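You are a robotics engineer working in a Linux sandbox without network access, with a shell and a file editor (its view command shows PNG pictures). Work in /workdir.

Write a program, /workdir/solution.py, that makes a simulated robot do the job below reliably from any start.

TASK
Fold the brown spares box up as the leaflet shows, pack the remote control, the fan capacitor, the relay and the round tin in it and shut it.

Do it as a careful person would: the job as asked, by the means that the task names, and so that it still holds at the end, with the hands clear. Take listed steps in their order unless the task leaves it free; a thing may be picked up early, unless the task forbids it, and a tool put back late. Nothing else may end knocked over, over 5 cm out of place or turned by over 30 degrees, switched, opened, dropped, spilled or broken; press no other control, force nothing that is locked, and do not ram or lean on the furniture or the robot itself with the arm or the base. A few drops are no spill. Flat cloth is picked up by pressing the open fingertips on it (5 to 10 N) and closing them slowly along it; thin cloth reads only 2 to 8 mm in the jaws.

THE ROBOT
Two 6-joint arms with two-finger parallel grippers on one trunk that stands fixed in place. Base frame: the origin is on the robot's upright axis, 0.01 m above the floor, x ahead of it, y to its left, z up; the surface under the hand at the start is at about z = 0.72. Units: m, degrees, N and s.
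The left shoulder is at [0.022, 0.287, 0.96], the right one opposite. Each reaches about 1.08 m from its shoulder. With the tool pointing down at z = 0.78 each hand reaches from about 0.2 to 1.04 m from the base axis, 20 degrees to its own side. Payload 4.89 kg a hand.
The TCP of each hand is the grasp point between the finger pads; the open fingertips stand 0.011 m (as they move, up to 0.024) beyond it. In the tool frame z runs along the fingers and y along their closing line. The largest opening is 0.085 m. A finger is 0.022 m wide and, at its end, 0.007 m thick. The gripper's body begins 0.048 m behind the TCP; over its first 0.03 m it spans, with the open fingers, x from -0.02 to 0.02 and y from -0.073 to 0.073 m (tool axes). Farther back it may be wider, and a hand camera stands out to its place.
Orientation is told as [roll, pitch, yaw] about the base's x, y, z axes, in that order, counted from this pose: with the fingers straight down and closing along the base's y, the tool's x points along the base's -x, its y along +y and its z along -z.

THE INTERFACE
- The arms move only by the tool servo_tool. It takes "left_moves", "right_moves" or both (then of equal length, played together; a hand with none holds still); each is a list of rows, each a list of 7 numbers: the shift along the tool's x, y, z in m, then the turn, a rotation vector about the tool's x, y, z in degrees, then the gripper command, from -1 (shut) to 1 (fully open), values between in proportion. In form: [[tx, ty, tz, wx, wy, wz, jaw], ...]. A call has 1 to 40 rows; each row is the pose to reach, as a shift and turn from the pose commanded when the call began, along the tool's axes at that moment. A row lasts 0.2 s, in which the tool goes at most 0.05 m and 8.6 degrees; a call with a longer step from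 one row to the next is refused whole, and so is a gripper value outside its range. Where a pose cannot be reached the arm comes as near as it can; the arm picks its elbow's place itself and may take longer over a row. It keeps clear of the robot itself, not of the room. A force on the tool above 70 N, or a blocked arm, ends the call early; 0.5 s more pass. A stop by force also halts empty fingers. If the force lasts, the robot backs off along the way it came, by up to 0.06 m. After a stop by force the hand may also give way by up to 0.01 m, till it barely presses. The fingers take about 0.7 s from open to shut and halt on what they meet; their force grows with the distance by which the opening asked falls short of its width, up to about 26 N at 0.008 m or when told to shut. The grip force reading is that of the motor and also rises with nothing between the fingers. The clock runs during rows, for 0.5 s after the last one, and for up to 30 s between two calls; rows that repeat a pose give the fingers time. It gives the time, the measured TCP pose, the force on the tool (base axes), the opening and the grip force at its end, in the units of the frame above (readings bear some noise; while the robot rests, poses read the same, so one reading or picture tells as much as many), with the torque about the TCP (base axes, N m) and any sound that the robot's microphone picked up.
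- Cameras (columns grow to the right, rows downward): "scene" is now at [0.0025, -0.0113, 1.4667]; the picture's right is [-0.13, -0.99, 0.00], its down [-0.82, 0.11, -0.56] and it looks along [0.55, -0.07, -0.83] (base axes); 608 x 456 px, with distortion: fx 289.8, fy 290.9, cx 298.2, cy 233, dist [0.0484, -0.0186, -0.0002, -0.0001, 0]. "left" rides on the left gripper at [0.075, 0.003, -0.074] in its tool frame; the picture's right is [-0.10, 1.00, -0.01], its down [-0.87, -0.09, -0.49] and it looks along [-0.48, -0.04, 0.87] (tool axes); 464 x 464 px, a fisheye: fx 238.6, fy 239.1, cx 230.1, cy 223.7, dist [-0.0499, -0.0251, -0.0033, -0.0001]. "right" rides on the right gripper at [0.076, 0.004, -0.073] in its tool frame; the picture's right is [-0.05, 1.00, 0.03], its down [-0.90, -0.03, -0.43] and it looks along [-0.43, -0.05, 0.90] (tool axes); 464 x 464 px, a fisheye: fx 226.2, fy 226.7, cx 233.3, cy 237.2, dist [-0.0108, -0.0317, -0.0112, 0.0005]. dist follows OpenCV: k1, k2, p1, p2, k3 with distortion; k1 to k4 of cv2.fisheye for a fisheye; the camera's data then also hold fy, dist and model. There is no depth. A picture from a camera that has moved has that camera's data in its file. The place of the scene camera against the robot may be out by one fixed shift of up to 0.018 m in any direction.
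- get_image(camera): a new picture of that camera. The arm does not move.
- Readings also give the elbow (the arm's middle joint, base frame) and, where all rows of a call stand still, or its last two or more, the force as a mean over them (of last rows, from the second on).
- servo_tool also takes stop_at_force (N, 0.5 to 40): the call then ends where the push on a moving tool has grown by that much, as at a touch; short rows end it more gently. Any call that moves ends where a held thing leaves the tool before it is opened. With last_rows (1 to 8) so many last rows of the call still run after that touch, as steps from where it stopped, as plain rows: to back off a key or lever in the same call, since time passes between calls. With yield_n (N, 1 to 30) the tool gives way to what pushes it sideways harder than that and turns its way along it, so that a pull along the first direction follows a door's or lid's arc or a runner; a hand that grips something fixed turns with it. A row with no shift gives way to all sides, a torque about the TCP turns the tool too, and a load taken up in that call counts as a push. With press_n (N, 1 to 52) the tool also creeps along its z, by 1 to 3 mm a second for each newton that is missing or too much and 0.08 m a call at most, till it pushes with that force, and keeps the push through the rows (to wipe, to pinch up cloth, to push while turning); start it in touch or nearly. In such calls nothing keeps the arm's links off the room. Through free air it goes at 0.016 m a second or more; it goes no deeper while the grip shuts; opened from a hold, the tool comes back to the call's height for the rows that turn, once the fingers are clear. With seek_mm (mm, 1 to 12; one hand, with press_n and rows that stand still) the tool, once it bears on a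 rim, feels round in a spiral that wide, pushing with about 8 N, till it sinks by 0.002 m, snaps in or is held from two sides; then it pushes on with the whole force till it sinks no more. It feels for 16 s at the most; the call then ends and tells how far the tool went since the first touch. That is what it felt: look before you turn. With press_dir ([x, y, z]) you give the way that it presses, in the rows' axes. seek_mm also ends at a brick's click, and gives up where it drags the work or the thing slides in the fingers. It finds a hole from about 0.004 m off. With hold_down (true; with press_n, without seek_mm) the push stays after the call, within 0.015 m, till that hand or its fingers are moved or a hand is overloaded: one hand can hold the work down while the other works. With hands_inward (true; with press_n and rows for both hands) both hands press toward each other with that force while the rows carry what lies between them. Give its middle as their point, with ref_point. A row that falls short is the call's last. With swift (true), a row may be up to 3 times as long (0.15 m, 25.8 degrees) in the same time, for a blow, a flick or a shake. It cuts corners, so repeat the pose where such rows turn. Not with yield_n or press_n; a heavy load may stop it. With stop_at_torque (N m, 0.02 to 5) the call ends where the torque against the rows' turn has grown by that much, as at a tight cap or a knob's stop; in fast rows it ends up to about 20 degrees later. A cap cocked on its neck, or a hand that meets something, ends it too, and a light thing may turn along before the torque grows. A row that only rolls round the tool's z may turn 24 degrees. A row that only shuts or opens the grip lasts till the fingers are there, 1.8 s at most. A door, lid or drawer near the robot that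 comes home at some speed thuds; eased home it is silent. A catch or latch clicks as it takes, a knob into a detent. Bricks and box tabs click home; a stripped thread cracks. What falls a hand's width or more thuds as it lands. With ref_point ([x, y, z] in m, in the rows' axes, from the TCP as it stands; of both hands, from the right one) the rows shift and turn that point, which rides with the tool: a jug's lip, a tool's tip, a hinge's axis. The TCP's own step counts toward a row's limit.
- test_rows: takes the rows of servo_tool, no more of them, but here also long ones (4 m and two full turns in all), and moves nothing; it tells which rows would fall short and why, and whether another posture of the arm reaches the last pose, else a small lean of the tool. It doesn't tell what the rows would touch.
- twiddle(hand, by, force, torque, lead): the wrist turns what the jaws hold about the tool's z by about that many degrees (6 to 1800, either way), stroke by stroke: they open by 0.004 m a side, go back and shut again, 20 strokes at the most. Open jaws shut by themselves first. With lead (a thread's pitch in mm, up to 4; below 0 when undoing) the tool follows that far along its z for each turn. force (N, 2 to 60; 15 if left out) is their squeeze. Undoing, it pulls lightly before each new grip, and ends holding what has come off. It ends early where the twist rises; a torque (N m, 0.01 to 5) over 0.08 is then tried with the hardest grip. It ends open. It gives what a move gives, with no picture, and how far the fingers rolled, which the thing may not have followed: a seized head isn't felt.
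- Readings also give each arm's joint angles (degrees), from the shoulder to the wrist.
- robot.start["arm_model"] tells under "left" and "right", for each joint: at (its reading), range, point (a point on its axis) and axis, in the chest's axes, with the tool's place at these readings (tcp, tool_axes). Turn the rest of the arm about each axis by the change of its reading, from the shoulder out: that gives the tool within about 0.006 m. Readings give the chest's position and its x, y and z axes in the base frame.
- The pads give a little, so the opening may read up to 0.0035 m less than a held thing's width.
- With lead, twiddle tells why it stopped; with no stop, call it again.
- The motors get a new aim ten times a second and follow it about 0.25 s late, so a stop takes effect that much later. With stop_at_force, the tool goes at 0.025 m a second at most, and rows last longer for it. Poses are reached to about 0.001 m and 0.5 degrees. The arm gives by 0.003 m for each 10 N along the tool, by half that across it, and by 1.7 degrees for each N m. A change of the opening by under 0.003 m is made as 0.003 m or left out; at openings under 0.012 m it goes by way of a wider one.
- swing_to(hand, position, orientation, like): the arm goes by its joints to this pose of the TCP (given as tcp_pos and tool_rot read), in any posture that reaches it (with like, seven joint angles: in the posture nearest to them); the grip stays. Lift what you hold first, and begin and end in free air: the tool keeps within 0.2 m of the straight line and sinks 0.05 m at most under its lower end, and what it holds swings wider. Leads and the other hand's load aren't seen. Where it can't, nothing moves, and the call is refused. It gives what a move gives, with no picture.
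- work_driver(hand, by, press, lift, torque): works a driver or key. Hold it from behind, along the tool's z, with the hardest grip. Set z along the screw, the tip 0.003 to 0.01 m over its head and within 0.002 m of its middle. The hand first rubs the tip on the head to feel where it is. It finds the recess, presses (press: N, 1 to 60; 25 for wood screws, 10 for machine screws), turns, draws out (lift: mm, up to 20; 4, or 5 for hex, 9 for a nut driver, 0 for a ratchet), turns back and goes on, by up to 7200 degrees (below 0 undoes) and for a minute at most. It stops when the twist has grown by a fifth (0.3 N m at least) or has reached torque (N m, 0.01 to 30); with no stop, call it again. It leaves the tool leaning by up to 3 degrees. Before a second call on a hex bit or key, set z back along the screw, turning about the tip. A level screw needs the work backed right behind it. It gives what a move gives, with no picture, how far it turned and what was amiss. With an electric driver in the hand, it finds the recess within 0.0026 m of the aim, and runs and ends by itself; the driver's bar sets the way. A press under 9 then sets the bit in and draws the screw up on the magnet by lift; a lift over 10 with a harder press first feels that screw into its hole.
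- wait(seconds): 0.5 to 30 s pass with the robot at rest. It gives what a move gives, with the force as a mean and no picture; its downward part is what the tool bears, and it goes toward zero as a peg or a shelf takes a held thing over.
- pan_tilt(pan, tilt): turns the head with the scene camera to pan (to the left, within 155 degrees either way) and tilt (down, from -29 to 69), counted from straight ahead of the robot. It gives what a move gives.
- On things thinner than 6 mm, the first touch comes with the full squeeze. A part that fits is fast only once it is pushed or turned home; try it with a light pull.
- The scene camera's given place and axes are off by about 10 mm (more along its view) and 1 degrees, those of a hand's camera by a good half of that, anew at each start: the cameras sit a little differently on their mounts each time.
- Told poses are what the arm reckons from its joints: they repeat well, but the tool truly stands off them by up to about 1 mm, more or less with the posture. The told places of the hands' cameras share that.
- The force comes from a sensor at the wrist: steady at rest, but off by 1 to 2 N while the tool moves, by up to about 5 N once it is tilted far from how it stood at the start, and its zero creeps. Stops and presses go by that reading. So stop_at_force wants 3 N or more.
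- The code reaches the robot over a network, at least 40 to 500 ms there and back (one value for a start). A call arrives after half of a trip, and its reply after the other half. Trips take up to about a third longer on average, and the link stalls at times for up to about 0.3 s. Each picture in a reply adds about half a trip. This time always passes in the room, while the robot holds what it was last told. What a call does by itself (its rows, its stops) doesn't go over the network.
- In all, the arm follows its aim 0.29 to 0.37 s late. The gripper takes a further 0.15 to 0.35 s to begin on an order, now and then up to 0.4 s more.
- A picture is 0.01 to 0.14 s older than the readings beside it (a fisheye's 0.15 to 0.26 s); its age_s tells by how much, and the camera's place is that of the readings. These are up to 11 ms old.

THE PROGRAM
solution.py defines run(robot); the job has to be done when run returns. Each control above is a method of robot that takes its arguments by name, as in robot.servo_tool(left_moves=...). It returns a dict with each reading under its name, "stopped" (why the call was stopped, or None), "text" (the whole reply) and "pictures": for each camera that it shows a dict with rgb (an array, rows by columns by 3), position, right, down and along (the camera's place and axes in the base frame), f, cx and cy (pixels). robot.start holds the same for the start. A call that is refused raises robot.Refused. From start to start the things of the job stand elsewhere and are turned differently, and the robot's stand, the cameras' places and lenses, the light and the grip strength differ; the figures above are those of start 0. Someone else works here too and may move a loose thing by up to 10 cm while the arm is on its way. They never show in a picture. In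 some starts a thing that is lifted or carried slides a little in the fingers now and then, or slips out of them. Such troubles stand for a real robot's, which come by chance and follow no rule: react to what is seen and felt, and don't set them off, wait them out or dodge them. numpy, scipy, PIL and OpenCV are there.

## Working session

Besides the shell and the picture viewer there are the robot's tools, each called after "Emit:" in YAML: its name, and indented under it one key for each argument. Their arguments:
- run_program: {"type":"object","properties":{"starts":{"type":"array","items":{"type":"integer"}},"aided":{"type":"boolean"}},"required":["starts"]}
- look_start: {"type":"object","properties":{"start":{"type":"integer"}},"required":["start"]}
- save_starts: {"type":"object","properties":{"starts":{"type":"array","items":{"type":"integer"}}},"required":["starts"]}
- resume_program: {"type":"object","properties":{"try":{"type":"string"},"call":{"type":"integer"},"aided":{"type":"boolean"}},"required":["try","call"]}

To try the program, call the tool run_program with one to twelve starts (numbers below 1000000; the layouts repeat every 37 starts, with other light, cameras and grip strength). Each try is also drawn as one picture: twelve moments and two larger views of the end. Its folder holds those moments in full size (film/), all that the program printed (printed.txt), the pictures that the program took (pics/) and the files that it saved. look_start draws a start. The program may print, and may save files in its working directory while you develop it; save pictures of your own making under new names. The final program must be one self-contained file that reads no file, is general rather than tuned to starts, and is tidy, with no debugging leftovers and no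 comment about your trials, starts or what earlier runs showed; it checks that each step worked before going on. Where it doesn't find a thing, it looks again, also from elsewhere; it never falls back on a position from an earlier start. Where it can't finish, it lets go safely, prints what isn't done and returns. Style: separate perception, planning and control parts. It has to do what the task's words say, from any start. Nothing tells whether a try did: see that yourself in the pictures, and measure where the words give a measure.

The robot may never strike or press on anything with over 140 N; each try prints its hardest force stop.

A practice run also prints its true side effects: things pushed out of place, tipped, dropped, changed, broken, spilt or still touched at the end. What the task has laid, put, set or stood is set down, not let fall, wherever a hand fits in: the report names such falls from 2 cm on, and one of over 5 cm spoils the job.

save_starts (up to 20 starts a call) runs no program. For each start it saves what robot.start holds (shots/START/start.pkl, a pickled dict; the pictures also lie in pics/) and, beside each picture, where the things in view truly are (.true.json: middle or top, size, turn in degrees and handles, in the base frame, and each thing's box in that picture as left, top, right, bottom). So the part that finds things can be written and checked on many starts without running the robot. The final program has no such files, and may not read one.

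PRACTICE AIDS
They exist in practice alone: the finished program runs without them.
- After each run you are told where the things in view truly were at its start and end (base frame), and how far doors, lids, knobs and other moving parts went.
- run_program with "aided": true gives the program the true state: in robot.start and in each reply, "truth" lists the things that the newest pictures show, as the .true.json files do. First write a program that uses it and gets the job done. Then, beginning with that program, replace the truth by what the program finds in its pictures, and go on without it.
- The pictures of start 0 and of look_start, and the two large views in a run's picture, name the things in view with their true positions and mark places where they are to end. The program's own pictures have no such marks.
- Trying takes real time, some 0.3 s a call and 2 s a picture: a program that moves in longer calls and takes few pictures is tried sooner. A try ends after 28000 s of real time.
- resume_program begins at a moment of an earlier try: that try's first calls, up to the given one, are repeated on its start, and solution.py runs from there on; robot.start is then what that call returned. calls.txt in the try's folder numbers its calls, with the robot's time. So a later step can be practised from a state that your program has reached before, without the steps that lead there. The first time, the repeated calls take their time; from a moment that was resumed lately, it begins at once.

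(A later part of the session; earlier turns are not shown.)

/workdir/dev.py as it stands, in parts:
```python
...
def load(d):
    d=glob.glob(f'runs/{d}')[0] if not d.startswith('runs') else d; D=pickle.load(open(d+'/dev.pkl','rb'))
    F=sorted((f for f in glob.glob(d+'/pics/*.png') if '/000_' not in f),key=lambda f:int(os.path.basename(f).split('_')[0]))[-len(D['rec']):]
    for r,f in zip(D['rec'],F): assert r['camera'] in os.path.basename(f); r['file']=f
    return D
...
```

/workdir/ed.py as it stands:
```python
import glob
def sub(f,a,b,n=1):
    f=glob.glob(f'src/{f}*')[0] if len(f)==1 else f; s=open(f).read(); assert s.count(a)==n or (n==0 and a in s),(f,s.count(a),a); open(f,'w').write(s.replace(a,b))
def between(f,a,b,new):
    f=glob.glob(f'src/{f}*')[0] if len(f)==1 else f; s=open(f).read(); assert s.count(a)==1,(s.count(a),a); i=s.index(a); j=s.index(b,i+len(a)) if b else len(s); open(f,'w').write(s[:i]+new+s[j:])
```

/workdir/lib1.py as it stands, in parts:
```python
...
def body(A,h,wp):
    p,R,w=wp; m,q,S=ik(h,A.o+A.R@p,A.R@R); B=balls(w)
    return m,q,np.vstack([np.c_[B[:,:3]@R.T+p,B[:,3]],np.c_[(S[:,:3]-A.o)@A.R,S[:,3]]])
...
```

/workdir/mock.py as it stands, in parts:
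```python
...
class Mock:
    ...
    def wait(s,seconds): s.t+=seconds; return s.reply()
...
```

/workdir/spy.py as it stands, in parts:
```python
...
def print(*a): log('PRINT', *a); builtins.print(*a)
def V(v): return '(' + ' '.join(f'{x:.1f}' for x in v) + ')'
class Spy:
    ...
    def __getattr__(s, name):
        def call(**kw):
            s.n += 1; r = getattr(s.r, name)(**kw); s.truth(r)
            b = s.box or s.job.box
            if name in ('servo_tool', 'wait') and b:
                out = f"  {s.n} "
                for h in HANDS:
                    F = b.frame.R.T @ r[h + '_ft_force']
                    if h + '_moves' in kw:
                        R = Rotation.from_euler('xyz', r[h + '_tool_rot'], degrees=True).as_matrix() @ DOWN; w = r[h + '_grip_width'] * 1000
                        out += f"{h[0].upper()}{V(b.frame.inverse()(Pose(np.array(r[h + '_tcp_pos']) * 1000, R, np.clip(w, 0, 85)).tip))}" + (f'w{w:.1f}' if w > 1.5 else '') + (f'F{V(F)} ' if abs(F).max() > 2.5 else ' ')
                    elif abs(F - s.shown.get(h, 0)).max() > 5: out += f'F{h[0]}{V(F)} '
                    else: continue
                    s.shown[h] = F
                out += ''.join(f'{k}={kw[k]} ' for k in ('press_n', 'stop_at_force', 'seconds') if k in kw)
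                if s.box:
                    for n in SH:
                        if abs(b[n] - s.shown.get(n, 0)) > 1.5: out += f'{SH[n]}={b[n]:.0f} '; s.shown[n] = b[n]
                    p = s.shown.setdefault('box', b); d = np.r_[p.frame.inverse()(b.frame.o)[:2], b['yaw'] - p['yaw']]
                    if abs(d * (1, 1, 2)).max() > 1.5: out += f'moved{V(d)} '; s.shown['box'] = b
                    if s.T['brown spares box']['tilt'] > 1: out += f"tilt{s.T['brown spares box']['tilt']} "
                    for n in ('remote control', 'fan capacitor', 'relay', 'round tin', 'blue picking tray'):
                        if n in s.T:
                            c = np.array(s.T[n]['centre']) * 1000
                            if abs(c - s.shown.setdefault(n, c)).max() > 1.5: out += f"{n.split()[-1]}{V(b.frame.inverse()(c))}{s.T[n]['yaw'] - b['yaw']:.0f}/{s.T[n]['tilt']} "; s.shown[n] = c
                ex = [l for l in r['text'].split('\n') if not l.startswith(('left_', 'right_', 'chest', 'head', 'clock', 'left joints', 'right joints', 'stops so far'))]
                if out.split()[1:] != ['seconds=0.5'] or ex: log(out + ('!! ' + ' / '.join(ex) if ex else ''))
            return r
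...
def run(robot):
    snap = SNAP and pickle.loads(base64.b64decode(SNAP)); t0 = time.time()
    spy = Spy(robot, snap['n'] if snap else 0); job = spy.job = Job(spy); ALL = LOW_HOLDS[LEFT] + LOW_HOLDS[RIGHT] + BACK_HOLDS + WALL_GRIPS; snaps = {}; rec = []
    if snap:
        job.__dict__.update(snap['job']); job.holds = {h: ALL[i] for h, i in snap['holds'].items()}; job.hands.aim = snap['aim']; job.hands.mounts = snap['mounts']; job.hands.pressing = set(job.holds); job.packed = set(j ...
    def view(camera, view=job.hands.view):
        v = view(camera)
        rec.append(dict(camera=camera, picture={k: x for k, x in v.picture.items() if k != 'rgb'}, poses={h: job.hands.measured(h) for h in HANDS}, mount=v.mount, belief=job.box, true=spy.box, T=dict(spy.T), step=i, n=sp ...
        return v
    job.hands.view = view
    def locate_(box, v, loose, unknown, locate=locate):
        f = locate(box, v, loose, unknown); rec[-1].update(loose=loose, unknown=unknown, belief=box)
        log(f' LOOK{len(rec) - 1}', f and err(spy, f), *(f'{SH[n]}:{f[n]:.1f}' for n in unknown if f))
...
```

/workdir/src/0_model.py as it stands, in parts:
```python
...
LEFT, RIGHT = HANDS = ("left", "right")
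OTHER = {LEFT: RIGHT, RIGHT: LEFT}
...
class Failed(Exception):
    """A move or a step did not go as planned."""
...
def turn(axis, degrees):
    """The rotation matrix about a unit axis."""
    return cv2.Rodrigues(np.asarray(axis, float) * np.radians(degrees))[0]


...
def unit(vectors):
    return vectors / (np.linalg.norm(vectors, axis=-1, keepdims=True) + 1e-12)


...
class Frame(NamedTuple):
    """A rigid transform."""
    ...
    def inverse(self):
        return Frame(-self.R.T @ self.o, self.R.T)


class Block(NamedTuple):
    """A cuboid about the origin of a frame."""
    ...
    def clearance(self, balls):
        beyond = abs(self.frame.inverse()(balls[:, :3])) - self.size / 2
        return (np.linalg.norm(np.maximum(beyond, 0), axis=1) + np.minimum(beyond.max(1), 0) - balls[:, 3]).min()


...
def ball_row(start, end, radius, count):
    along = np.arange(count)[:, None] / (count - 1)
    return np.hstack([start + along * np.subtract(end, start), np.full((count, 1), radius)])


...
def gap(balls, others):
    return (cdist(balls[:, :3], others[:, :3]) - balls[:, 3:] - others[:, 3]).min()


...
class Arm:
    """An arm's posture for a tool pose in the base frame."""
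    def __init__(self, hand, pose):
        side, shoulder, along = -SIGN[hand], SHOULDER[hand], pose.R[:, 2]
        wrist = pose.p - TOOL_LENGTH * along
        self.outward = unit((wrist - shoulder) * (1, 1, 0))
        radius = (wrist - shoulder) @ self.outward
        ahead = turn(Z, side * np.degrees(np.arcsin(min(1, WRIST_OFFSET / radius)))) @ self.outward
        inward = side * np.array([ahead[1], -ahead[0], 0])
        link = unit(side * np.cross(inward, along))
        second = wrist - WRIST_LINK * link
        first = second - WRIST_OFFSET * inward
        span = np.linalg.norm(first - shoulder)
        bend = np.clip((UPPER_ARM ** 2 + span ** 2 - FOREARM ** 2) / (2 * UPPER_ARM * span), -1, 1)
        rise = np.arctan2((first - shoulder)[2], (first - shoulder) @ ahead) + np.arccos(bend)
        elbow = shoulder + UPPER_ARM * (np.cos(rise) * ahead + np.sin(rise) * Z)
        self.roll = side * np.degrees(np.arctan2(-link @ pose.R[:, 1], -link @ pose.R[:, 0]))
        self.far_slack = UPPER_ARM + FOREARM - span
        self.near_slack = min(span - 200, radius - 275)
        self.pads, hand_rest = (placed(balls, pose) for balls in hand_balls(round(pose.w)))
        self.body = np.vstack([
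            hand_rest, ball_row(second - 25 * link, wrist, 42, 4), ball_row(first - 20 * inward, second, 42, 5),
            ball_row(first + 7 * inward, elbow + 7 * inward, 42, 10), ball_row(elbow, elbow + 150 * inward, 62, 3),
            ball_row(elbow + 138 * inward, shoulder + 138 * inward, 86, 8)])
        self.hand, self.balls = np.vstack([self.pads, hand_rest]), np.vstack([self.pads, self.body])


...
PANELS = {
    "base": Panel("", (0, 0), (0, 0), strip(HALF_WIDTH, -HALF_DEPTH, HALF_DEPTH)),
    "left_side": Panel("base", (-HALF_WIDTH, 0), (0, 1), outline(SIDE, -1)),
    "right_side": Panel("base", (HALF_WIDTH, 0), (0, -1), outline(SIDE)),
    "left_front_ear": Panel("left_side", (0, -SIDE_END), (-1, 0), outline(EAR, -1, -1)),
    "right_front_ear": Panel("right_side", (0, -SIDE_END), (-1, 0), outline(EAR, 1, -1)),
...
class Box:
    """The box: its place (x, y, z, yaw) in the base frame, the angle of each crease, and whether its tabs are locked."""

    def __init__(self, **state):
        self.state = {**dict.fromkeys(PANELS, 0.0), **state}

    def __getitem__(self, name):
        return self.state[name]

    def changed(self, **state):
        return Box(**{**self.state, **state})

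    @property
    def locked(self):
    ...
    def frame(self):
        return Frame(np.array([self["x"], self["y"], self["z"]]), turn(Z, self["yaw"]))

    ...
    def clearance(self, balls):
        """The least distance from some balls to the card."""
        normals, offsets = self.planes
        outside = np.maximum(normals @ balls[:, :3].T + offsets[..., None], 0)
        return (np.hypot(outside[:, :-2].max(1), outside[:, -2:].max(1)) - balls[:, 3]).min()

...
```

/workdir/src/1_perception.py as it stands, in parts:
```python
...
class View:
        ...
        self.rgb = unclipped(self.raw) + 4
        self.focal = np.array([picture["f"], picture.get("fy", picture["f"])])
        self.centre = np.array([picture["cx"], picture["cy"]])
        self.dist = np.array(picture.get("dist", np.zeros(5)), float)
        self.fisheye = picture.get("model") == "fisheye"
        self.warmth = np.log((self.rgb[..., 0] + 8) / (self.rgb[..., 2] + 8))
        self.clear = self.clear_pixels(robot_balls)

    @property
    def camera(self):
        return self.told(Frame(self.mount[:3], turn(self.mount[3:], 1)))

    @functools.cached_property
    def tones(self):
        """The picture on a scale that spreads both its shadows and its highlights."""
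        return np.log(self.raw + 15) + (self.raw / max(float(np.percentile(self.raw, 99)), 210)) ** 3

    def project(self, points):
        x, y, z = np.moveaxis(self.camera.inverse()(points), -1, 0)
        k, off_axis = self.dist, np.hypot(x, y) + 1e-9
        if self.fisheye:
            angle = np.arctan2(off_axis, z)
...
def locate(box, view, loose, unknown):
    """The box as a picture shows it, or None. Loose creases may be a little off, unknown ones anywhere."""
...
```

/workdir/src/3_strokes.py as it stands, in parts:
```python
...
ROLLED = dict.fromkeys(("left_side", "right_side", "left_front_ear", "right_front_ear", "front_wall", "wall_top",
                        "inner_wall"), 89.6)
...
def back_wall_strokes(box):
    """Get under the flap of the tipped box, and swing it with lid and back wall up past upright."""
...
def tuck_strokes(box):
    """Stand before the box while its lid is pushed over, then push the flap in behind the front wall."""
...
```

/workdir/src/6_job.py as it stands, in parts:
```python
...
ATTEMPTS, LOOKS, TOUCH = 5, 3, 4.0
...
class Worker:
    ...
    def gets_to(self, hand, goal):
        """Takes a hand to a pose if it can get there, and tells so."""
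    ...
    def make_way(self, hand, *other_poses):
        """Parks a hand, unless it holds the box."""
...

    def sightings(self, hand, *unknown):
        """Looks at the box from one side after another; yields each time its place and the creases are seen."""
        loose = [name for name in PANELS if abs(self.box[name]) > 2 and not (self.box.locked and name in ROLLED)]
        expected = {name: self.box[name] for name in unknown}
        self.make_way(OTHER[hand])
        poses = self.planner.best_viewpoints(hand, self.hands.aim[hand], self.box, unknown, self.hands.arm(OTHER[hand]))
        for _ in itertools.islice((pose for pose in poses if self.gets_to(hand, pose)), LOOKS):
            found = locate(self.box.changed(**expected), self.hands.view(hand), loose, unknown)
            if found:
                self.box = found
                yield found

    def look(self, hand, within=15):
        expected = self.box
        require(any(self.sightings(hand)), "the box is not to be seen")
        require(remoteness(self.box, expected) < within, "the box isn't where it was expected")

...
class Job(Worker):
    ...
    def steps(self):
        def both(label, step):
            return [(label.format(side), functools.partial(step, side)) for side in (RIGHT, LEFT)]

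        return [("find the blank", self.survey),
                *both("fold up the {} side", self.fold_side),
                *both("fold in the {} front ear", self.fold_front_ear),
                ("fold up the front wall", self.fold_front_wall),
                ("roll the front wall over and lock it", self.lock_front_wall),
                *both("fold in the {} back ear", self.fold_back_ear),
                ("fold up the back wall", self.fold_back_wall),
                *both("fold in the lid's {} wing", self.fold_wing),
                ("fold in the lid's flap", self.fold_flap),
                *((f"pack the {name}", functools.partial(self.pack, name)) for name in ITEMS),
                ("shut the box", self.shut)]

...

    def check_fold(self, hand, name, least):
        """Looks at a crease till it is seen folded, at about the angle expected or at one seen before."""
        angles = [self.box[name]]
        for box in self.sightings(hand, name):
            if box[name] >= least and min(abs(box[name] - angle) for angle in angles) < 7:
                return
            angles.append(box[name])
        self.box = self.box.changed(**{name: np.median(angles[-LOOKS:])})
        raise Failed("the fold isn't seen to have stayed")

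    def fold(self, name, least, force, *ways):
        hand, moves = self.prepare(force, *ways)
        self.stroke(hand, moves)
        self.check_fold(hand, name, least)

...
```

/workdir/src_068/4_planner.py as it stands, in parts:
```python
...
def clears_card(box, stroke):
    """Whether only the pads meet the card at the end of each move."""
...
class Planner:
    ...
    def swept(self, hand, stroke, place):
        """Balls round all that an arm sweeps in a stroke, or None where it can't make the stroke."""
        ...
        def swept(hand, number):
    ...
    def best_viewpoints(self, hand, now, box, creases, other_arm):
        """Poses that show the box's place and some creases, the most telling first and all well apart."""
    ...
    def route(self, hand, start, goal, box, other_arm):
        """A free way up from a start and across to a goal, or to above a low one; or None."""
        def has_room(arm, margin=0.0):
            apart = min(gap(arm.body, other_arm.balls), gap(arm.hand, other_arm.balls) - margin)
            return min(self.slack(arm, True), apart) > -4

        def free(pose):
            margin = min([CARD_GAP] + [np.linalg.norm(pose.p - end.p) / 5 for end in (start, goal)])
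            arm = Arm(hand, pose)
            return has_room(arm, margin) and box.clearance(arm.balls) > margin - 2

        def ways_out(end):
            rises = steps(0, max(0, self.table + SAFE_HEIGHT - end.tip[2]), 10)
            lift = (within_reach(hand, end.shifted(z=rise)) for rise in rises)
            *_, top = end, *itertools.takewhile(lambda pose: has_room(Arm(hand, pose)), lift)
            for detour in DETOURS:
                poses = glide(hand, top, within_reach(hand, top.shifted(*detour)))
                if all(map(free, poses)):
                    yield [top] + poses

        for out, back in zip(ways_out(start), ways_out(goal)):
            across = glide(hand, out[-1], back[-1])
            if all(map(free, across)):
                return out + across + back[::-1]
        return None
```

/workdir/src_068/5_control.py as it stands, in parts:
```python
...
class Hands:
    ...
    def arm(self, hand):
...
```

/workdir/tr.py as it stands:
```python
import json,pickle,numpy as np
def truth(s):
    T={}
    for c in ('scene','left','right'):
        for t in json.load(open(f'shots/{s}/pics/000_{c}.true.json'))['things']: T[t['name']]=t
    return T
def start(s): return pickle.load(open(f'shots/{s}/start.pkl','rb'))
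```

```bash
cd /workdir && sed -i "s/'stops so far'))/'stops so far', 'hardest press'))/" spy.py; grep -c "leant" runs/06[128]*/log.txt runs/071*/log.txt | grep -v ":0"; grep -h -E "out of reach" runs/071_start166/log.txt | cut -c1-330 | grep -v PRINT; cat > /tmp/t.py <<'EOF'
import sys; sys.path.insert(0,'/workdir')
from dev import *
D=load('071_start166'); S=pickle.loads(D['snaps'][1]); pl=S['job']['planner']; r=D['rec'][9]; T=D['rec'][-1]['T']
a=Arm(RIGHT,r['poses'][RIGHT]); print('pose',V(r['poses'][RIGHT].p),V(r['poses'][RIGHT].R[:,2]),'far',a.far_slack,'roll',a.roll)
for k,o in zip(('leaf','bin','tray'),pl.obstacles+pl.loaded_tray):
    c=np.array([o.clearance(a.body[i:i+1]) for i in range(len(a.body))]); print(k,c.min().round(1),c.argmin()-len(c),V(a.body[c.argmin()]),V(o.frame.inverse()(a.body[c.argmin(),:3])))
L=pl.obstacles[0].frame; print(list(T)[-6:]); t=T['box leaflet']; print(t, V(L.inverse()(np.array(t['centre'])*1000)),np.degrees(np.arctan2(L.R[1,1],L.R[0,1])))
print(a.body[-30:-8:3].round())
EOF
python3 /tmp/t.py
```

```text
runs/062_start128/log.txt:1
runs/068_start500072/log.txt:1
runs/071_start166/log.txt:10
  197 R(-117.4 -95.5 70.0) !! right hand out of reach, approached as far as the arm can: row 10 (row 10: the arm would meet the other arm; short by 0.021 m and 0.0 degrees) / hardest press of base, trunk or arm so far: 83 N
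  224 R(-127.3 -93.5 65.5) !! right hand out of reach, approached as far as the arm can: row 10 (row 10: the arm would meet the other arm; short by 0.01 m and 0.0 degrees) / hardest press of base, trunk or arm so far: 83 N
pose (348.9 407.4 756.5) (0.3 0.8 -0.6) far 192.73542327403572 roll 147.73594211251515
leaf 233.0 -80 (385.4 352.5 808.5 6.5) (-303.3 -207.7 -203.1)
bin 411.2 -35 (316.0 397.3 868.3 24.0) (-328.6 -734.3 50.4)
tray 21.2 -26 (386.4 94.8 824.1 42.0) (-34.4 13.2 85.2)
['brown spares box lid flap', 'brown spares box left front ear', 'blue shirt', 'washing basket', 'brown spares box inner wall', 'box leaflet']
{'name': 'box leaflet', 'centre': [0.758, 0.492, 0.864], 'size': [0.42, 0.193, 0.265], 'yaw': -101.0, 'tilt': 0, 'foot_top_z': [0.732, 0.997]} (-33.9 0.9 9.7) 78.89186839492761
[[ 246.  160.  804.   42.]
 [ 285.  226.  903.   42.]
 [ 320.  134.  824.   42.]
 [ 363.  109.  824.   42.]
 [ 325.   44.  931.   42.]
 [ 287.  -21. 1037.   42.]
 [ 248.  -86. 1144.   42.]
 [ 125.  -14. 1144.   62.]]
```

View /workdir/runs/071_start166/film.png

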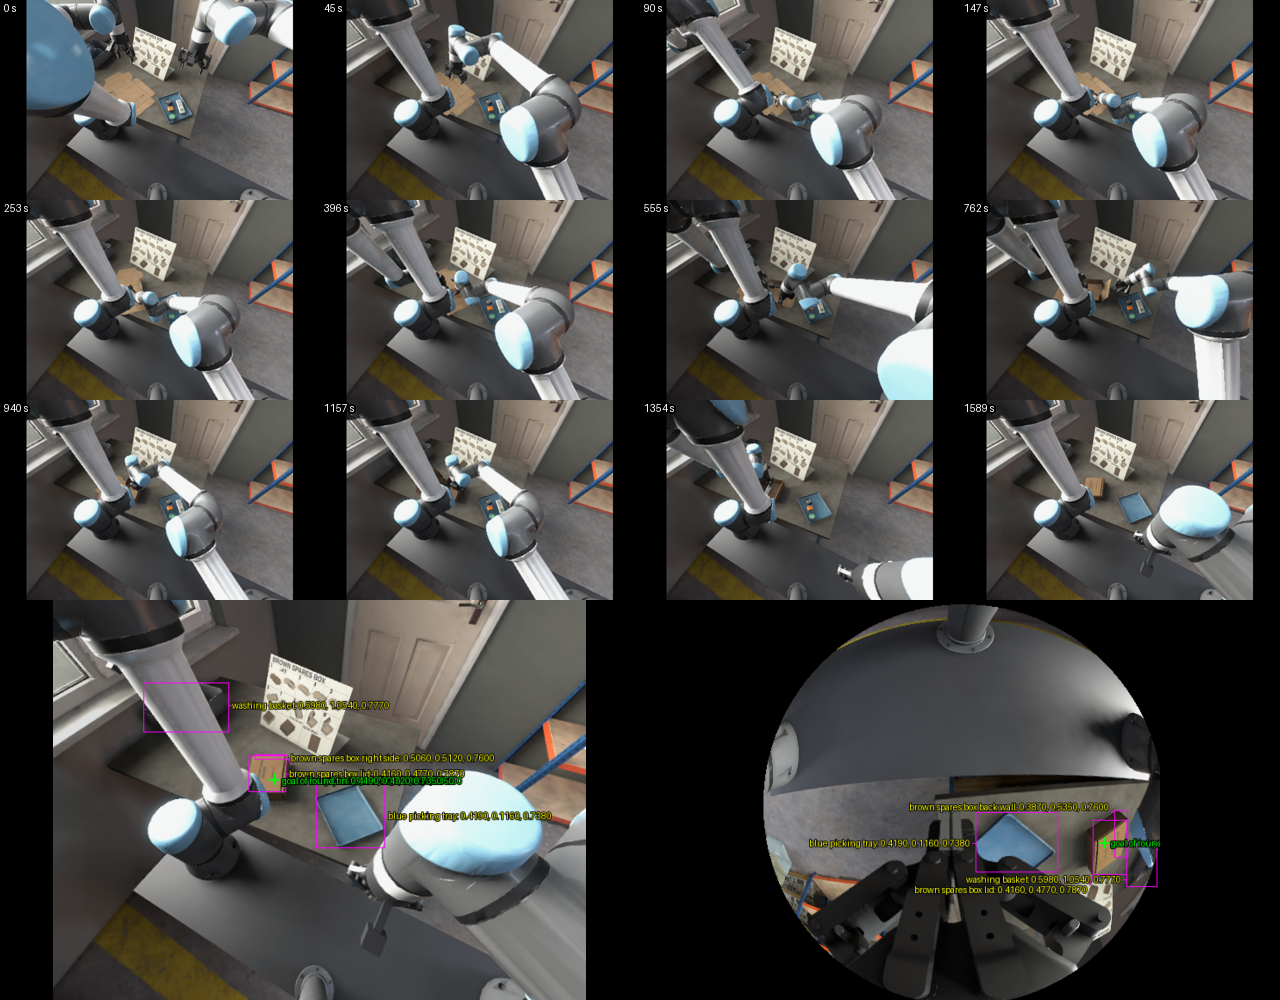

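```bash
cd /workdir && ls runs/071_start166/film | head -30 | tr '\n' ' '; grep -h leant runs/062_start128/log.txt runs/068_start500072/log.txt | cut -c1-200; cp solution.py /tmp/sol_dev.py; cat > solution.py <<'EOF'
import pickle
def run(robot):
    r = robot.wait(seconds=.5); r = {k: v for k, v in r.items() if k != 'pictures'}
    robot.pan_tilt(pan=20, tilt=62)
    r['pictures'] = {c: robot.get_image(camera=c)['pictures'][c] for c in ('scene', 'left')}
    pickle.dump(r, open('r.pkl', 'wb'))
    print(r['right_joint angles'], r['right_elbow'], r['right_tcp_pos'], r['right_tool_rot'], r['right_torque'])
EOF
```

```text
00_0s.png 01_45s.png 02_90s.png 03_147s.png 04_253s.png 05_396s.png 06_555s.png 07_762s.png 08_940s.png 09_1157s.png 10_1354s.png 11_1589s.png   454 R(0.2 -113.9 36.8)w70.5F(0.6 0.1 4.2) !! the right forearm leant on something, up to 7 N
  481 R(1.5 -114.6 37.4)w69.9 !! the right forearm leant on something, up to 9 N
```

Emit:
resume_program:
  try: "071_start166"
  call: 57

```text
start 166: the program ran to its end; ended at 123 s after 4 calls; force stops 0; side effects: spares box is still touched; spares box right side is still touched; spares relay is still touched; picture: runs/072_start166/film.png
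truly, at the start (base frame, m): brown spares box middle [0.371, 0.468, 0.733], turned -19.0 degrees; remote control middle [0.437, 0.073, 0.744], turned 128.0 degrees; brown spares box inside top [0.372, 0.47, 0.735], turned -19.0 degrees; fan capacitor middle [0.436, 0.168, 0.746], turned -117.0 degrees; relay middle [0.38, 0.129, 0.747], turned 130.0 degrees; round tin middle [0.329, 0.095, 0.745], turned -54.0 degrees; brown spares box right side middle [0.488, 0.428, 0.733], turned to 0.0 degrees (shut 90.0, open 0.0); brown spares box back wall middle [0.403, 0.561, 0.733], turned to -0.0 degrees (shut 90.0, open 0.0); brown spares box right back ear middle [0.519, 0.52, 0.733], turned to 0.0 degrees (shut 90.0, open 0.0); brown spares box front wall middle [0.339, 0.375, 0.733], turned to -0.0 degrees (shut 90.0, open 0.0); brown spares box right front ear middle [0.456, 0.336, 0.733], turned to -0.0 degrees (shut 90.0, open 0.0); brown spares box lid middle [0.434, 0.649, 0.733], turned to 0.0 degrees (shut 90.0, open 0.0); brown spares box wall top middle [0.329, 0.347, 0.733], turned to -0.0 degrees (shut 90.0, open 0.0); brown spares box right lid wing middle [0.541, 0.615, 0.733], turned to 0.0 degrees (shut 90.0, open 0.0); blue picking tray middle [0.418, 0.115, 0.738], turned -41.0 degrees; brown spares box left side middle [0.255, 0.508, 0.733], turned to 0.0 degrees (shut 90.0, open 0.0)
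truly, at the end (base frame, m): brown spares box middle [0.37, 0.47, 0.733], turned -18.0 degrees; remote control middle [0.437, 0.073, 0.744], turned 128.0 degrees; brown spares box inside top [0.371, 0.472, 0.735], turned -18.0 degrees; fan capacitor middle [0.436, 0.168, 0.745], turned -117.0 degrees; round tin middle [0.329, 0.095, 0.745], turned -54.0 degrees; brown spares box front wall middle [0.339, 0.377, 0.733], turned to 0.0 degrees (shut 90.0, open 0.0); brown spares box right side middle [0.487, 0.432, 0.736], turned to 5.9 degrees (shut 90.0, open 0.0); brown spares box wall top middle [0.33, 0.348, 0.733], turned to -0.0 degrees (shut 90.0, open 0.0); brown spares box inner wall middle [0.321, 0.321, 0.733], turned to -0.0 degrees (shut 90.0, open 0.0); brown spares box right back ear middle [0.517, 0.524, 0.736], turned to 0.0 degrees (shut 90.0, open 0.0); brown spares box right front ear middle [0.456, 0.339, 0.736], turned to 0.0 degrees (shut 90.0, open 0.0); brown spares box left front ear middle [0.223, 0.416, 0.733], turned to 0.0 degrees (shut 90.0, open 0.0); brown spares box left side middle [0.253, 0.509, 0.733], turned to 0.0 degrees (shut 90.0, open 0.0); brown spares box back wall middle [0.401, 0.563, 0.733], turned to 0.0 degrees (shut 90.0, open 0.0); brown spares box right lid wing middle [0.537, 0.62, 0.733], turned to 0.0 degrees (shut 90.0, open 0.0); brown spares box left back ear middle [0.284, 0.601, 0.733], turned to 0.0 degrees (shut 90.0, open 0.0)
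truly, parts that move: brown spares box right side turns from 90 (shut) to 0 (open) degrees: 0 at the start, 0 to 19.3 on the way, 5.9 at the end; brown spares box back wall turns from 90 (shut) to 0 (open) degrees: -0 at the start, -0 to -0 on the way, 0 at the end; brown spares box right back ear turns from 90 (shut) to 0 (open) degrees: 0 at the start, 0 to 0 on the way, 0 at the end; brown spares box front wall turns from 90 (shut) to 0 (open) degrees: -0 at the start, -0 to -0 on the way, 0 at the end; brown spares box right front ear turns from 90 (shut) to 0 (open) degrees: -0 at the start, -0 to -0 on the way, 0 at the end; brown spares box lid turns from 90 (shut) to 0 (open) degrees: 0 at the start, 0 to 0 on the way, 0 at the end; brown spares box wall top turns from 90 (shut) to 0 (open) degrees: -0 at the start, -0 to -0 on the way, -0 at the end; brown spares box right lid wing turns from 90 (shut) to 0 (open) degrees: 0 at the start, 0 to 0 on the way, 0 at the end
[59.5, 64.6, 0.0, 80.0, 196.8, 81.0, 147.8] [0.249, -0.0862, 1.1419] [0.3485, 0.409, 0.7563] [29.5, 46.1, -71.1] [0.38, -0.14, 0.14]
```

```bash
cd /workdir && cp /tmp/sol_dev.py solution.py; grep -E "^(197|224) " runs/071_start166/calls.txt | cut -c1-200; cat > /tmp/t.py <<'EOF'
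import sys; sys.path.insert(0,'/workdir')
from it0 import *
for d in ('062_start128','068_start500072'):
    D=load(d); r=D['rec'][-2]; b=r['true']; T=r['T']; p=b.frame(tuck_strokes(b)[0][0].poses[0]); a=Arm(RIGHT,p)
    pl=pickle.loads(D['snaps'][17])['job']['planner']; t=T['blue picking tray']; tray=Block(Frame(np.array(t['centre'])*1000,turn(Z,t['yaw'])),np.array(t['size'])*1000)
    f=a.body[-21]; print(d,'forearm end',V(f[:3]-Z*b['z']),'dir',V(unit(f[:3]-a.body[-12,:3])*10),'in tray',V(tray.frame.inverse()(f[:3])),V(tray.size/2),'leaf',pl.obstacles[0].clearance(a.body[-21:-11]))
D=load('071_start12'); S=pickle.loads(D['snaps'][9]); pl=S['job']['planner']; box=S['job']['box'].changed(back_wall=42); R=Arm(RIGHT,D['rec'][23]['poses'][RIGHT])
now=box.frame(list(back_wall_strokes(box))[0][-1].poses[0]); 
print('right', V(box.frame.inverse()(D['rec'][23]['poses'][RIGHT].p)),(box.frame.R.T@D['rec'][23]['poses'][RIGHT].R).round(2).tolist())
for p in itertools.islice(pl.best_viewpoints(LEFT,now,box,('back_wall',),R),3):
    L=Arm(LEFT,p); G=cdist(L.body[:,:3],R.body[:,:3])-L.body[:,3:]-R.body[:,3]; i,j=np.unravel_index(G.argmin(),G.shape); print(V(box.frame.inverse()(p.tip)),G.min(),i-len(G),j-len(G),L.roll)
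for r in D['rec'][24:29]:
    L,R=(Arm(h,r['poses'][h]) for h in HANDS); print(V(box.frame.inverse()(r['poses'][LEFT].tip)),gap(L.balls,R.balls))
EOF
python3 /tmp/t.py; grep -E "passed its limit" runs/071_start12/log.txt | grep -v PRINT | cut -c1-90; grep -E "^285 " runs/071_start12/calls.txt | cut -c1-300;  grep -E "^  285 " runs/071_start12/log.txt | cut -c180-500
```

```text
197 475.5 s servo_tool
224 547.2 s servo_tool
062_start128 forearm end (785.0 -324.8 239.9) dir (8.9 1.1 -4.5) in tray (-274.1 -79.6 233.7) (85.0 116.0 6.5) leaf 5.680237251749659
068_start500072 forearm end (787.4 -326.1 241.3) dir (8.9 1.1 -4.4) in tray (-276.7 -80.1 235.1) (85.0 116.0 6.5) leaf 8.499301337497137
right (-1.5 -69.6 31.7) [[1.0, -0.0, 0.01], [-0.0, -1.0, 0.01], [0.01, -0.01, -1.0]]
(-66.6 140.9 225.6) 132.25421679025024 -35 -37 116.2469102423718
(-18.5 190.1 233.8) 191.01010472050575 -73 -27 114.79487256773335
(-127.6 70.3 226.5) 105.83865381330648 -35 -37 151.1272216103279
(-59.8 132.2 275.7) 137.12052971177306
(-54.9 134.3 276.5) 136.56086340462267
(-50.7 135.2 276.2) 137.41361440809237
(3.3 84.8 237.6) 52.37474627756944
(-67.5 69.7 243.2) 72.95479275051923
  285 L(-16.3 81.3 240.6)w84.7 Fr(-1.0 0.5 4.0) BW=34 moved(5.3 -1.2 -1.2) !! stopped in r
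  318 L(-17.3 79.4 240.5)w85.1 Fr(-1.2 -0.2 4.1) moved(5.3 -0.2 -0.5) !! stopped in row 10
  351 L(-17.1 78.7 241.2)w85.1 Fr(-1.1 0.6 3.6) RBE=89 moved(6.3 -0.0 -0.9) !! stopped in 
285 631.0 s servo_tool
 after the stop); the commanded pose is now the measured one
```

```bash
cd /workdir && ./L 071_start12 9 9 | tail -9 | cut -c1-120; cat > /tmp/t.py <<'EOF'
import sys; sys.path.insert(0,'/workdir')
from it0 import *
D=load('071_start12'); S=pickle.loads(D['snaps'][9]); pl=S['job']['planner']; r=D['rec'][27]; box=r['belief']; R=Arm(RIGHT,r['poses'][RIGHT])
names=['hand']*(len(R.body)-30)+['w2']*4+['w1']*5+['fore']*10+['elbow']*3+['upper']*8
print('R far',R.far_slack)
for st in list(back_wall_strokes(box))[:4]:
    if pl.swept(LEFT,st,box) is None or not clears_card(box,st): continue
    now=box.frame(st[-1].poses[0]); route=pl.route(LEFT,now,r['poses'][LEFT],box,R)
    for p in route[::2]+route[-1:]:
        L=Arm(LEFT,p); G=cdist(L.body[:,:3],R.body[:,:3])-L.body[:,3:]-R.body[:,3]; i,j=np.unravel_index(G.argmin(),G.shape); print(V(box.frame.inverse()(p.tip)),round(G.min()),names[i],names[j],round(L.roll),'card',round(box.clearance(L.balls)),'far',round(L.far_slack),V(box.frame.R.T@p.R[:,2]))
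    break
EOF
python3 /tmp/t.py; cat > solution.py <<'EOF'
def run(robot):
    r = robot.wait(seconds=.5)
    print(robot.start['text'])
EOF
```

```text
  382 L(-113.9 262.1 103.8)F(3.7 0.3 2.2) 
  383 L(-113.2 261.8 102.6)F(3.6 0.6 2.3) 
  384 L(-82.4 58.2 237.4)w82.1F(-21.2 1.2 1.8) Fr(20.2 14.6 29.2) BW=90 moved(37.6 -5.7 -24.2) tilt8 
  385 seconds=0.5 tilt9 
 LOOK27 None
  387 L(-82.4 59.4 237.1)w82.1F(-19.2 0.9 1.6) moved(0.3 -2.3 -0.3) tilt8 
  388 L(-89.2 65.3 243.0)w85.1 Fr(-4.1 -5.8 24.8) BW=36 moved(-32.9 -7.0 23.8) 
 LOOK28 err(-0.4 1.9 -0.3 -0.1) WT=90/84 IW=90/96 LBE=93/90 RBE=92/89 BW:35.7
 END True err(-0.4 1.9 -0.3 -0.1) WT=90/84 IW=90/96 LBE=93/90 RBE=92/89
R far 59.41730360942313
(-114.3 261.7 105.5) 297 hand hand -136 card 43 far 317 (0.8 -0.2 -0.6)
(-117.2 253.8 119.6) 279 hand hand -136 card 14 far 314 (0.7 -0.2 -0.7)
(-104.8 233.2 133.1) 253 hand hand -137 card 10 far 304 (0.7 -0.1 -0.7)
(-92.5 212.7 146.7) 230 hand hand -137 card 21 far 289 (0.6 -0.1 -0.8)
(-80.2 192.1 160.4) 202 hand hand -138 card 17 far 269 (0.5 -0.1 -0.8)
(-68.0 171.6 174.2) 173 hand hand -139 card 30 far 245 (0.5 -0.0 -0.9)
(-55.8 151.0 188.1) 144 hand hand -139 card 53 far 216 (0.4 0.0 -0.9)
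(-43.7 130.5 202.1) 116 hand w2 -140 card 79 far 184 (0.3 0.1 -0.9)
(-31.7 109.9 216.2) 89 hand w2 -140 card 106 far 150 (0.2 0.1 -1.0)
(-19.6 89.3 230.4) 64 hand hand -141 card 133 far 113 (0.1 0.2 -1.0)
(-13.6 79.0 237.6) 52 hand hand -141 card 147 far 94 (0.1 0.2 -1.0)
(-13.6 79.0 237.6) 52 hand hand -141 card 147 far 94 (0.1 0.2 -1.0)
```

Emit:
resume_program:
  try: "071_start12"
  call: 285

```text
start 12: the program ran to its end; ended at 632 s after 1 calls; force stops 1, the hardest at 93 N; side effects: spares box is still touched; spares box front is still touched; spares box inner is still touched; picture: runs/073_start12/film.png
truly, at the start (base frame, m): brown spares box middle [0.796, 0.081, 0.725], turned -22.0 degrees; remote control middle [0.456, -0.124, 0.736], turned -32.0 degrees; brown spares box inside top [0.797, 0.082, 0.726], turned -22.0 degrees; fan capacitor middle [0.517, -0.21, 0.737], turned 73.0 degrees; relay middle [0.53, -0.12, 0.738], turned 41.0 degrees; round tin middle [0.553, -0.061, 0.736], turned -111.0 degrees; brown spares box left side middle [0.682, 0.127, 0.725], turned to 0.0 degrees (shut 90.0, open 0.0); brown spares box left back ear middle [0.719, 0.217, 0.725], turned to 0.0 degrees (shut 90.0, open 0.0); brown spares box left front ear middle [0.646, 0.036, 0.725], turned to -0.0 degrees (shut 90.0, open 0.0); blue picking tray middle [0.513, -0.129, 0.729], turned 160.0 degrees; brown spares box left lid wing middle [0.765, 0.303, 0.725], turned to 0.0 degrees (shut 90.0, open 0.0); brown spares box back wall middle [0.833, 0.172, 0.725], turned to -0.0 degrees (shut 90.0, open 0.0); brown spares box inner wall middle [0.737, -0.065, 0.725], turned to 0.0 degrees (shut 90.0, open 0.0); brown spares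 box front wall middle [0.759, -0.01, 0.725], turned to -0.0 degrees (shut 90.0, open 0.0); brown spares box lid middle [0.868, 0.258, 0.725], turned to 0.0 degrees (shut 90.0, open 0.0); brown spares box wall top middle [0.748, -0.038, 0.725], turned to -0.0 degrees (shut 90.0, open 0.0)
truly, at the end (base frame, m): brown spares box middle [0.812, 0.098, 0.725], turned -23.0 degrees; remote control middle [0.456, -0.124, 0.736], turned -32.0 degrees; brown spares box inside top [0.812, 0.1, 0.727], turned -23.0 degrees; fan capacitor middle [0.517, -0.21, 0.737], turned 73.0 degrees; relay middle [0.53, -0.12, 0.738], turned 41.0 degrees; round tin middle [0.553, -0.061, 0.736], turned -111.0 degrees; brown spares box front wall middle [0.783, 0.032, 0.752], turned to 89.5 degrees (shut 90.0, open 0.0); brown spares box inner wall middle [0.786, 0.038, 0.752], turned to 91.6 degrees (shut 90.0, open 0.0); brown spares box wall top middle [0.785, 0.035, 0.778], turned to 88.9 degrees (shut 90.0, open 0.0); brown spares box left front ear middle [0.723, 0.062, 0.752], turned to 89.6 degrees (shut 90.0, open 0.0); brown spares box right front ear middle [0.847, 0.009, 0.752], turned to 89.6 degrees (shut 90.0, open 0.0); brown spares box left side middle [0.723, 0.136, 0.752], turned to 89.2 degrees (shut 90.0, open 0.0); brown spares box right side middle [0.901, 0.06, 0.752], turned to 89.2 degrees (shut 90.0, open 0.0); brown spares box left back ear middle [0.776, 0.187, 0.753], turned to 91.5 degrees (shut 90.0, open 0.0); brown spares box right back ear middle [0.901, 0.134, 0.753], turned to 90.1 degrees (shut 90.0, open 0.0); brown spares box back wall middle [0.849, 0.184, 0.741], turned to 33.6 degrees (shut 90.0, open 0.0)
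truly, parts that move: brown spares box left side turns from 90 (shut) to 0 (open) degrees: 0 at the start, 0 to 144.8 on the way, 89.2 at the end; brown spares box left back ear turns from 90 (shut) to 0 (open) degrees: 0 at the start, -23.8 to 158.7 on the way, 91.5 at the end; brown spares box left front ear turns from 90 (shut) to 0 (open) degrees: -0 at the start, -23.8 to 146.8 on the way, 89.6 at the end; brown spares box left lid wing turns from 90 (shut) to 0 (open) degrees: 0 at the start, 0 to 0 on the way, 0 at the end; brown spares box back wall turns from 90 (shut) to 0 (open) degrees: -0 at the start, -1.5 to 33.6 on the way, 33.6 at the end; brown spares box inner wall turns from 90 (shut) to 0 (open) degrees: 0 at the start, 0 to 120.9 on the way, 91.6 at the end; brown spares box front wall turns from 90 (shut) to 0 (open) degrees: -0 at the start, -0 to 93.3 on the way, 89.5 at the end; brown spares box lid turns from 90 (shut) to 0 (open) degrees: 0 at the start, -0.2 to 10 on the way, 0.4 at the end
clock: 631.0
left_tcp_pos: [0.8264, 0.1778, 0.9747]
left_tool_rot: [-1.6, 10.7, -150.8]
left_ft_force: [0.0, 0.1, -0.6]
left_mean force: [-9.68, 11.38, 0.92]
left_torque: [0.02, 0.0, 0.01]
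left_grip_width: 0.0847
left_finger_force: 0.0
left_joint angles: [10.4, 41.9, 0.0, 59.4, 108.5, 98.0, -140.7]
left_elbow: [0.338, 0.362, 1.276]
right_tcp_pos: [0.7803, 0.0367, 0.7499]
right_tool_rot: [-0.8, -0.2, 156.7]
right_ft_force: [-0.7, 0.8, 4.0]
right_mean force: [15.35, -2.47, 29.91]
right_torque: [-0.18, 0.12, 0.15]
right_grip_width: 0.0091
right_finger_force: 32.5
right_joint angles: [23.1, 63.7, 0.0, 49.9, 114.0, 89.3, -133.5]
right_elbow: [0.408, -0.2641, 1.1481]
left joints allow a turn about the tool's z of: [30.0, -310.0]
chest position: [-0.0003, 0.0002, 0.9601]
chest axes: [[1.0, -0.0001, 0.0003], [0.0001, 1.0, 0.0], [-0.0003, 0.0, 1.0]]
head pan, tilt: [-16.1, 45.0]
stops so far: 1, the hardest at 93 N
stopped in row 10 (right hand): the force on the tool passed its limit at 93 N (the readings are from after the stop); the commanded pose is now the measured one
```

```bash
cd /workdir && for k in BW FW LW FL LID; do echo -n "$k: "; grep -ho " $k:[0-9.]*" runs/06[128]*/log.txt runs/071*/log.txt | cut -d: -f2 | awk '{printf "%d\n",$1+.5}' | sort -n | uniq -c | awk '{printf "%s×%s ",$2,$1}'; echo; done; python3 - <<'EOF'
from ed import *
sub('0','ball_row(first + 7 * inward, elbow + 7 * inward, 42, 10)','ball_row(first + 7 * inward, elbow + 7 * inward, 64, 10)')
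sub('0','''    """The box: its place (x, y, z, yaw) in the base frame, the angle of each crease, and whether its tabs are locked."""

    def __init__(self, **state):
        self.state = {**dict.fromkeys(PANELS, 0.0), **state}
''','''    """The box: its place (x, y, z, yaw) in the base frame and the angle of each crease.

    It also tells whether its tabs are locked, and which creases are unseen since they were folded.
    """

    def __init__(self, **state):
        self.state = {**dict.fromkeys(PANELS, 0.0), "locked": False, "unseen": (), **state}
''')
between('0','''    @property
    def locked(self):''','''    @functools.cached_property
    def frame''','''    def variants(self):
        """The box as it may also be, since card springs back by more or less."""
        return [self.changed(**{name: self[name] + off}) for name in self["unseen"] for off in (-10, -5, 6)]

''')
sub('3','box.locked','box["locked"]')
between('6','    def sightings(self','    def look(self','''    def sightings(self, hand, *unknown):
        """Looks at the box from one side after another; yields each time its place and the creases are seen."""
        loose = [name for name in PANELS if abs(self.box[name]) > 2 and not (self.box["locked"] and name in ROLLED)]
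        expected = {name: self.box[name] for name in unknown}
        self.box = self.box.changed(unseen=unknown)
        self.make_way(OTHER[hand])
        poses = self.planner.best_viewpoints(hand, self.hands.aim[hand], self.box, unknown, self.hands.arm(OTHER[hand]))
        for _ in itertools.islice((pose for pose in poses if self.gets_to(hand, pose)), LOOKS):
            found = locate(self.box.changed(**expected), self.hands.view(hand), loose, unknown)
            if found:
                self.box = found.changed(**expected)
                yield found.changed(unseen=())

''')
between('6','    def check_fold(self','    def fold(self','''    def check_fold(self, hand, name, least):
        """Looks at a crease till it is seen folded, at about the angle expected or at one seen before."""
        angles = [self.box[name]]
        for box in self.sightings(hand, name):
            if box[name] >= least and min(abs(box[name] - angle) for angle in angles) < 7:
                self.box = box
                return
            angles.append(box[name])
        self.box = self.box.changed(**{name: np.median(angles[-LOOKS:])})
        raise Failed("the fold isn't seen to have stayed")

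''')
sub('4','''            return has_room(arm, margin) and box.clearance(arm.balls) > margin - 2
''','''            return has_room(arm, margin) and all(card.clearance(arm.balls) > margin - 2 for card in cards)
''')
sub('4','''        for out, back in zip(ways_out''','''        ends = np.vstack([Arm(hand, end).balls for end in (start, goal)])
        cards = [box] + [variant for variant in box.variants() if variant.clearance(ends) > 5]
        for out, back in zip(ways_out''')
sub('spy.py','job.packed = set(job.packed)','job.packed = set(job.packed); job.box = job.box and job.box.changed()')
EOF
(timeout 1500 python3 mock.py > mock.out 2>&1; sed -e 's/ [lr]:[a-z]*:[0-9]//g; s/\[[0-9]*\]//g; s/slide//g; s/calls.*//' mock.out | sort -n | tr -s ' ')
```

```text
BW: 33×2 34×2 35×1 36×1 37×2 38×2 39×1 40×1 42×14 43×17 44×1 
FW: 0×5 17×3 18×8 19×11 20×4 21×1 32×1 42×1 48×6 49×12 50×23 51×3 58×1 59×1 60×1 78×2 79×1 80×3 81×1 84×2 88×3 89×16 90×12 91×9 118×1 119×1 
LW: 56×4 57×4 58×4 59×15 60×5 61×3 62×2 63×3 65×1 68×1 81×1 91×1 92×6 93×7 94×12 95×6 96×4 97×3 98×2 99×3 101×2 
FL: 0×4 2×1 61×6 62×10 63×15 64×9 65×2 
LID: 87×1 88×1 89×10 90×21 91×4 
Still running in the background as job /tmp/bash_jobs.1000/226058f0a99d (pid 15269).
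```

```bash
cd /workdir && tail -37 /tmp/bash_jobs.1000/226058f0a99d/stdout | cut -c1-260; grep -H " BW:3" runs/06[128]*/log.txt runs/071*/log.txt | sed -e 's/.log.txt.*BW:/ /; s/runs.//' | tr '\n' ' '
```

```text
0: [10 (0,0,45)] [11 (0,0,30)] T=884 
1: [2 (20,0,0)] [5 (0,0,-15)] [10 (0,0,0)] [17 (0,0,15)] T=955 
2: [10 (0,0,45)] T=858 
3: [10 (0,0,60)] T=855 
4: [1 (-20,0,0)] [3 (-20,0,-15)] [10 (-20,-20,30)] [12 (-20,-20,15)] [17 (-40,-20,15)] T=998 
5: [10 (0,0,60)] T=851 
6: [10 (0,0,45)] T=847 
7: [3 (0,0,-15)] [4 (0,0,0) gap-3] [5 (-0,-60,30)] T=944 
8: [5 (0,0,-15)] [7 (0,0,15)] [10 (0,0,60)] T=860 
9: [5 (0,0,15)] [10 (0,0,60)] [11 (0,0,45)] T=916 
10: [10 (0,0,45)] T=847 
11: [2 (0,0,-30)] [4 (0,0,-15) gap-3] [5 (0,0,0)] [6 (0,0,15)] [8 (20,0,15)] [10 (20,-20,15)] [11 (20,-20,0)] [17 (20,-20,15)] T=1131 
12: [1 (-20,0,0)] [10 (-20,-20,30)] [17 (-20,-20,15)] T=891 
13: [10 (0,0,60)] [17 (0,0,45)] T=931 
14: [7 (0,0,15)] [10 (0,0,60)] T=896 
15: [10 (0,0,60)] [17 (0,0,30)] T=920 
16: [7 (0,0,15)] [10 (0,0,75)] T=854 
17: [10 (0,0,45)] [17 (0,0,30)] T=864 
18: [2 (-0,20,-30) 11s] [3 (-0,20,-15)] [4 (-0,20,30) gap-3 25s] [5 (-0,20,15)] [10 (0,0,0)] [12 (0,0,30)] [13 (0,0,15)] [14 (20,-20,15)] [15 (60,-40,15)] [17 (40,-40,15)] T=1136 
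19: [11 (0,0,-15)] [17 (0,0,15)] T=839 
20: [10 (0,-20,0)] [17 (0,-20,15)] T=929 
21: [10 (0,0,45)] T=857 
22: [4 (0,0,15) gap-2] [5 (0,0,30) (0,0,15)] [6 (0,0,30)] [10 (0,0,45)] T=995 
23: [10 (0,0,45)] T=843 
24: [10 (0,0,60)] [17 (-0,-20,45)] T=908 
25: [5 (0,0,-30)] [7 (0,0,0)] [10 (0,0,45)] T=880 
26: [17 (0,0,15)] T=846 
27: [3 (0,0,-15)] [5 (0,0,0)] [10 (0,-20,15)] T=882 
28: [10 (0,0,60)] [17 (0,0,30)] T=920 
29: [5 (-20,0,-15)] [7 (-20,-20,0)] [10 (-20,-20,60)] T=880 
30: [10 (0,0,60)] [11 (0,0,45)] T=903 
31: [5 (0,0,-15)] [10 (0,0,45)] T=864 
32: [10 (0,-20,15)] T=839 
33: [5 (0,0,30)] [10 (0,0,0)] [17 (0,0,15)] T=917 
34: [10 (0,0,45)] [17 (0,0,30)] T=882 
35: [5 (0,0,15)] [10 (0,0,45)] [11 (0,0,30)] T=898 
36: [10 (0,0,45)] [11 (0,0,30)] T=922 
062_start136 35.2 068_start12 34.4 068_start12 33.5 068_start138 37.1 068_start500001 38.4 068_start500062 39.4 071_start12 35.7 071_start138 36.5 071_start164 32.9 071_start164 33.2 071_start166 39.6 071_start500001 38.2 
```

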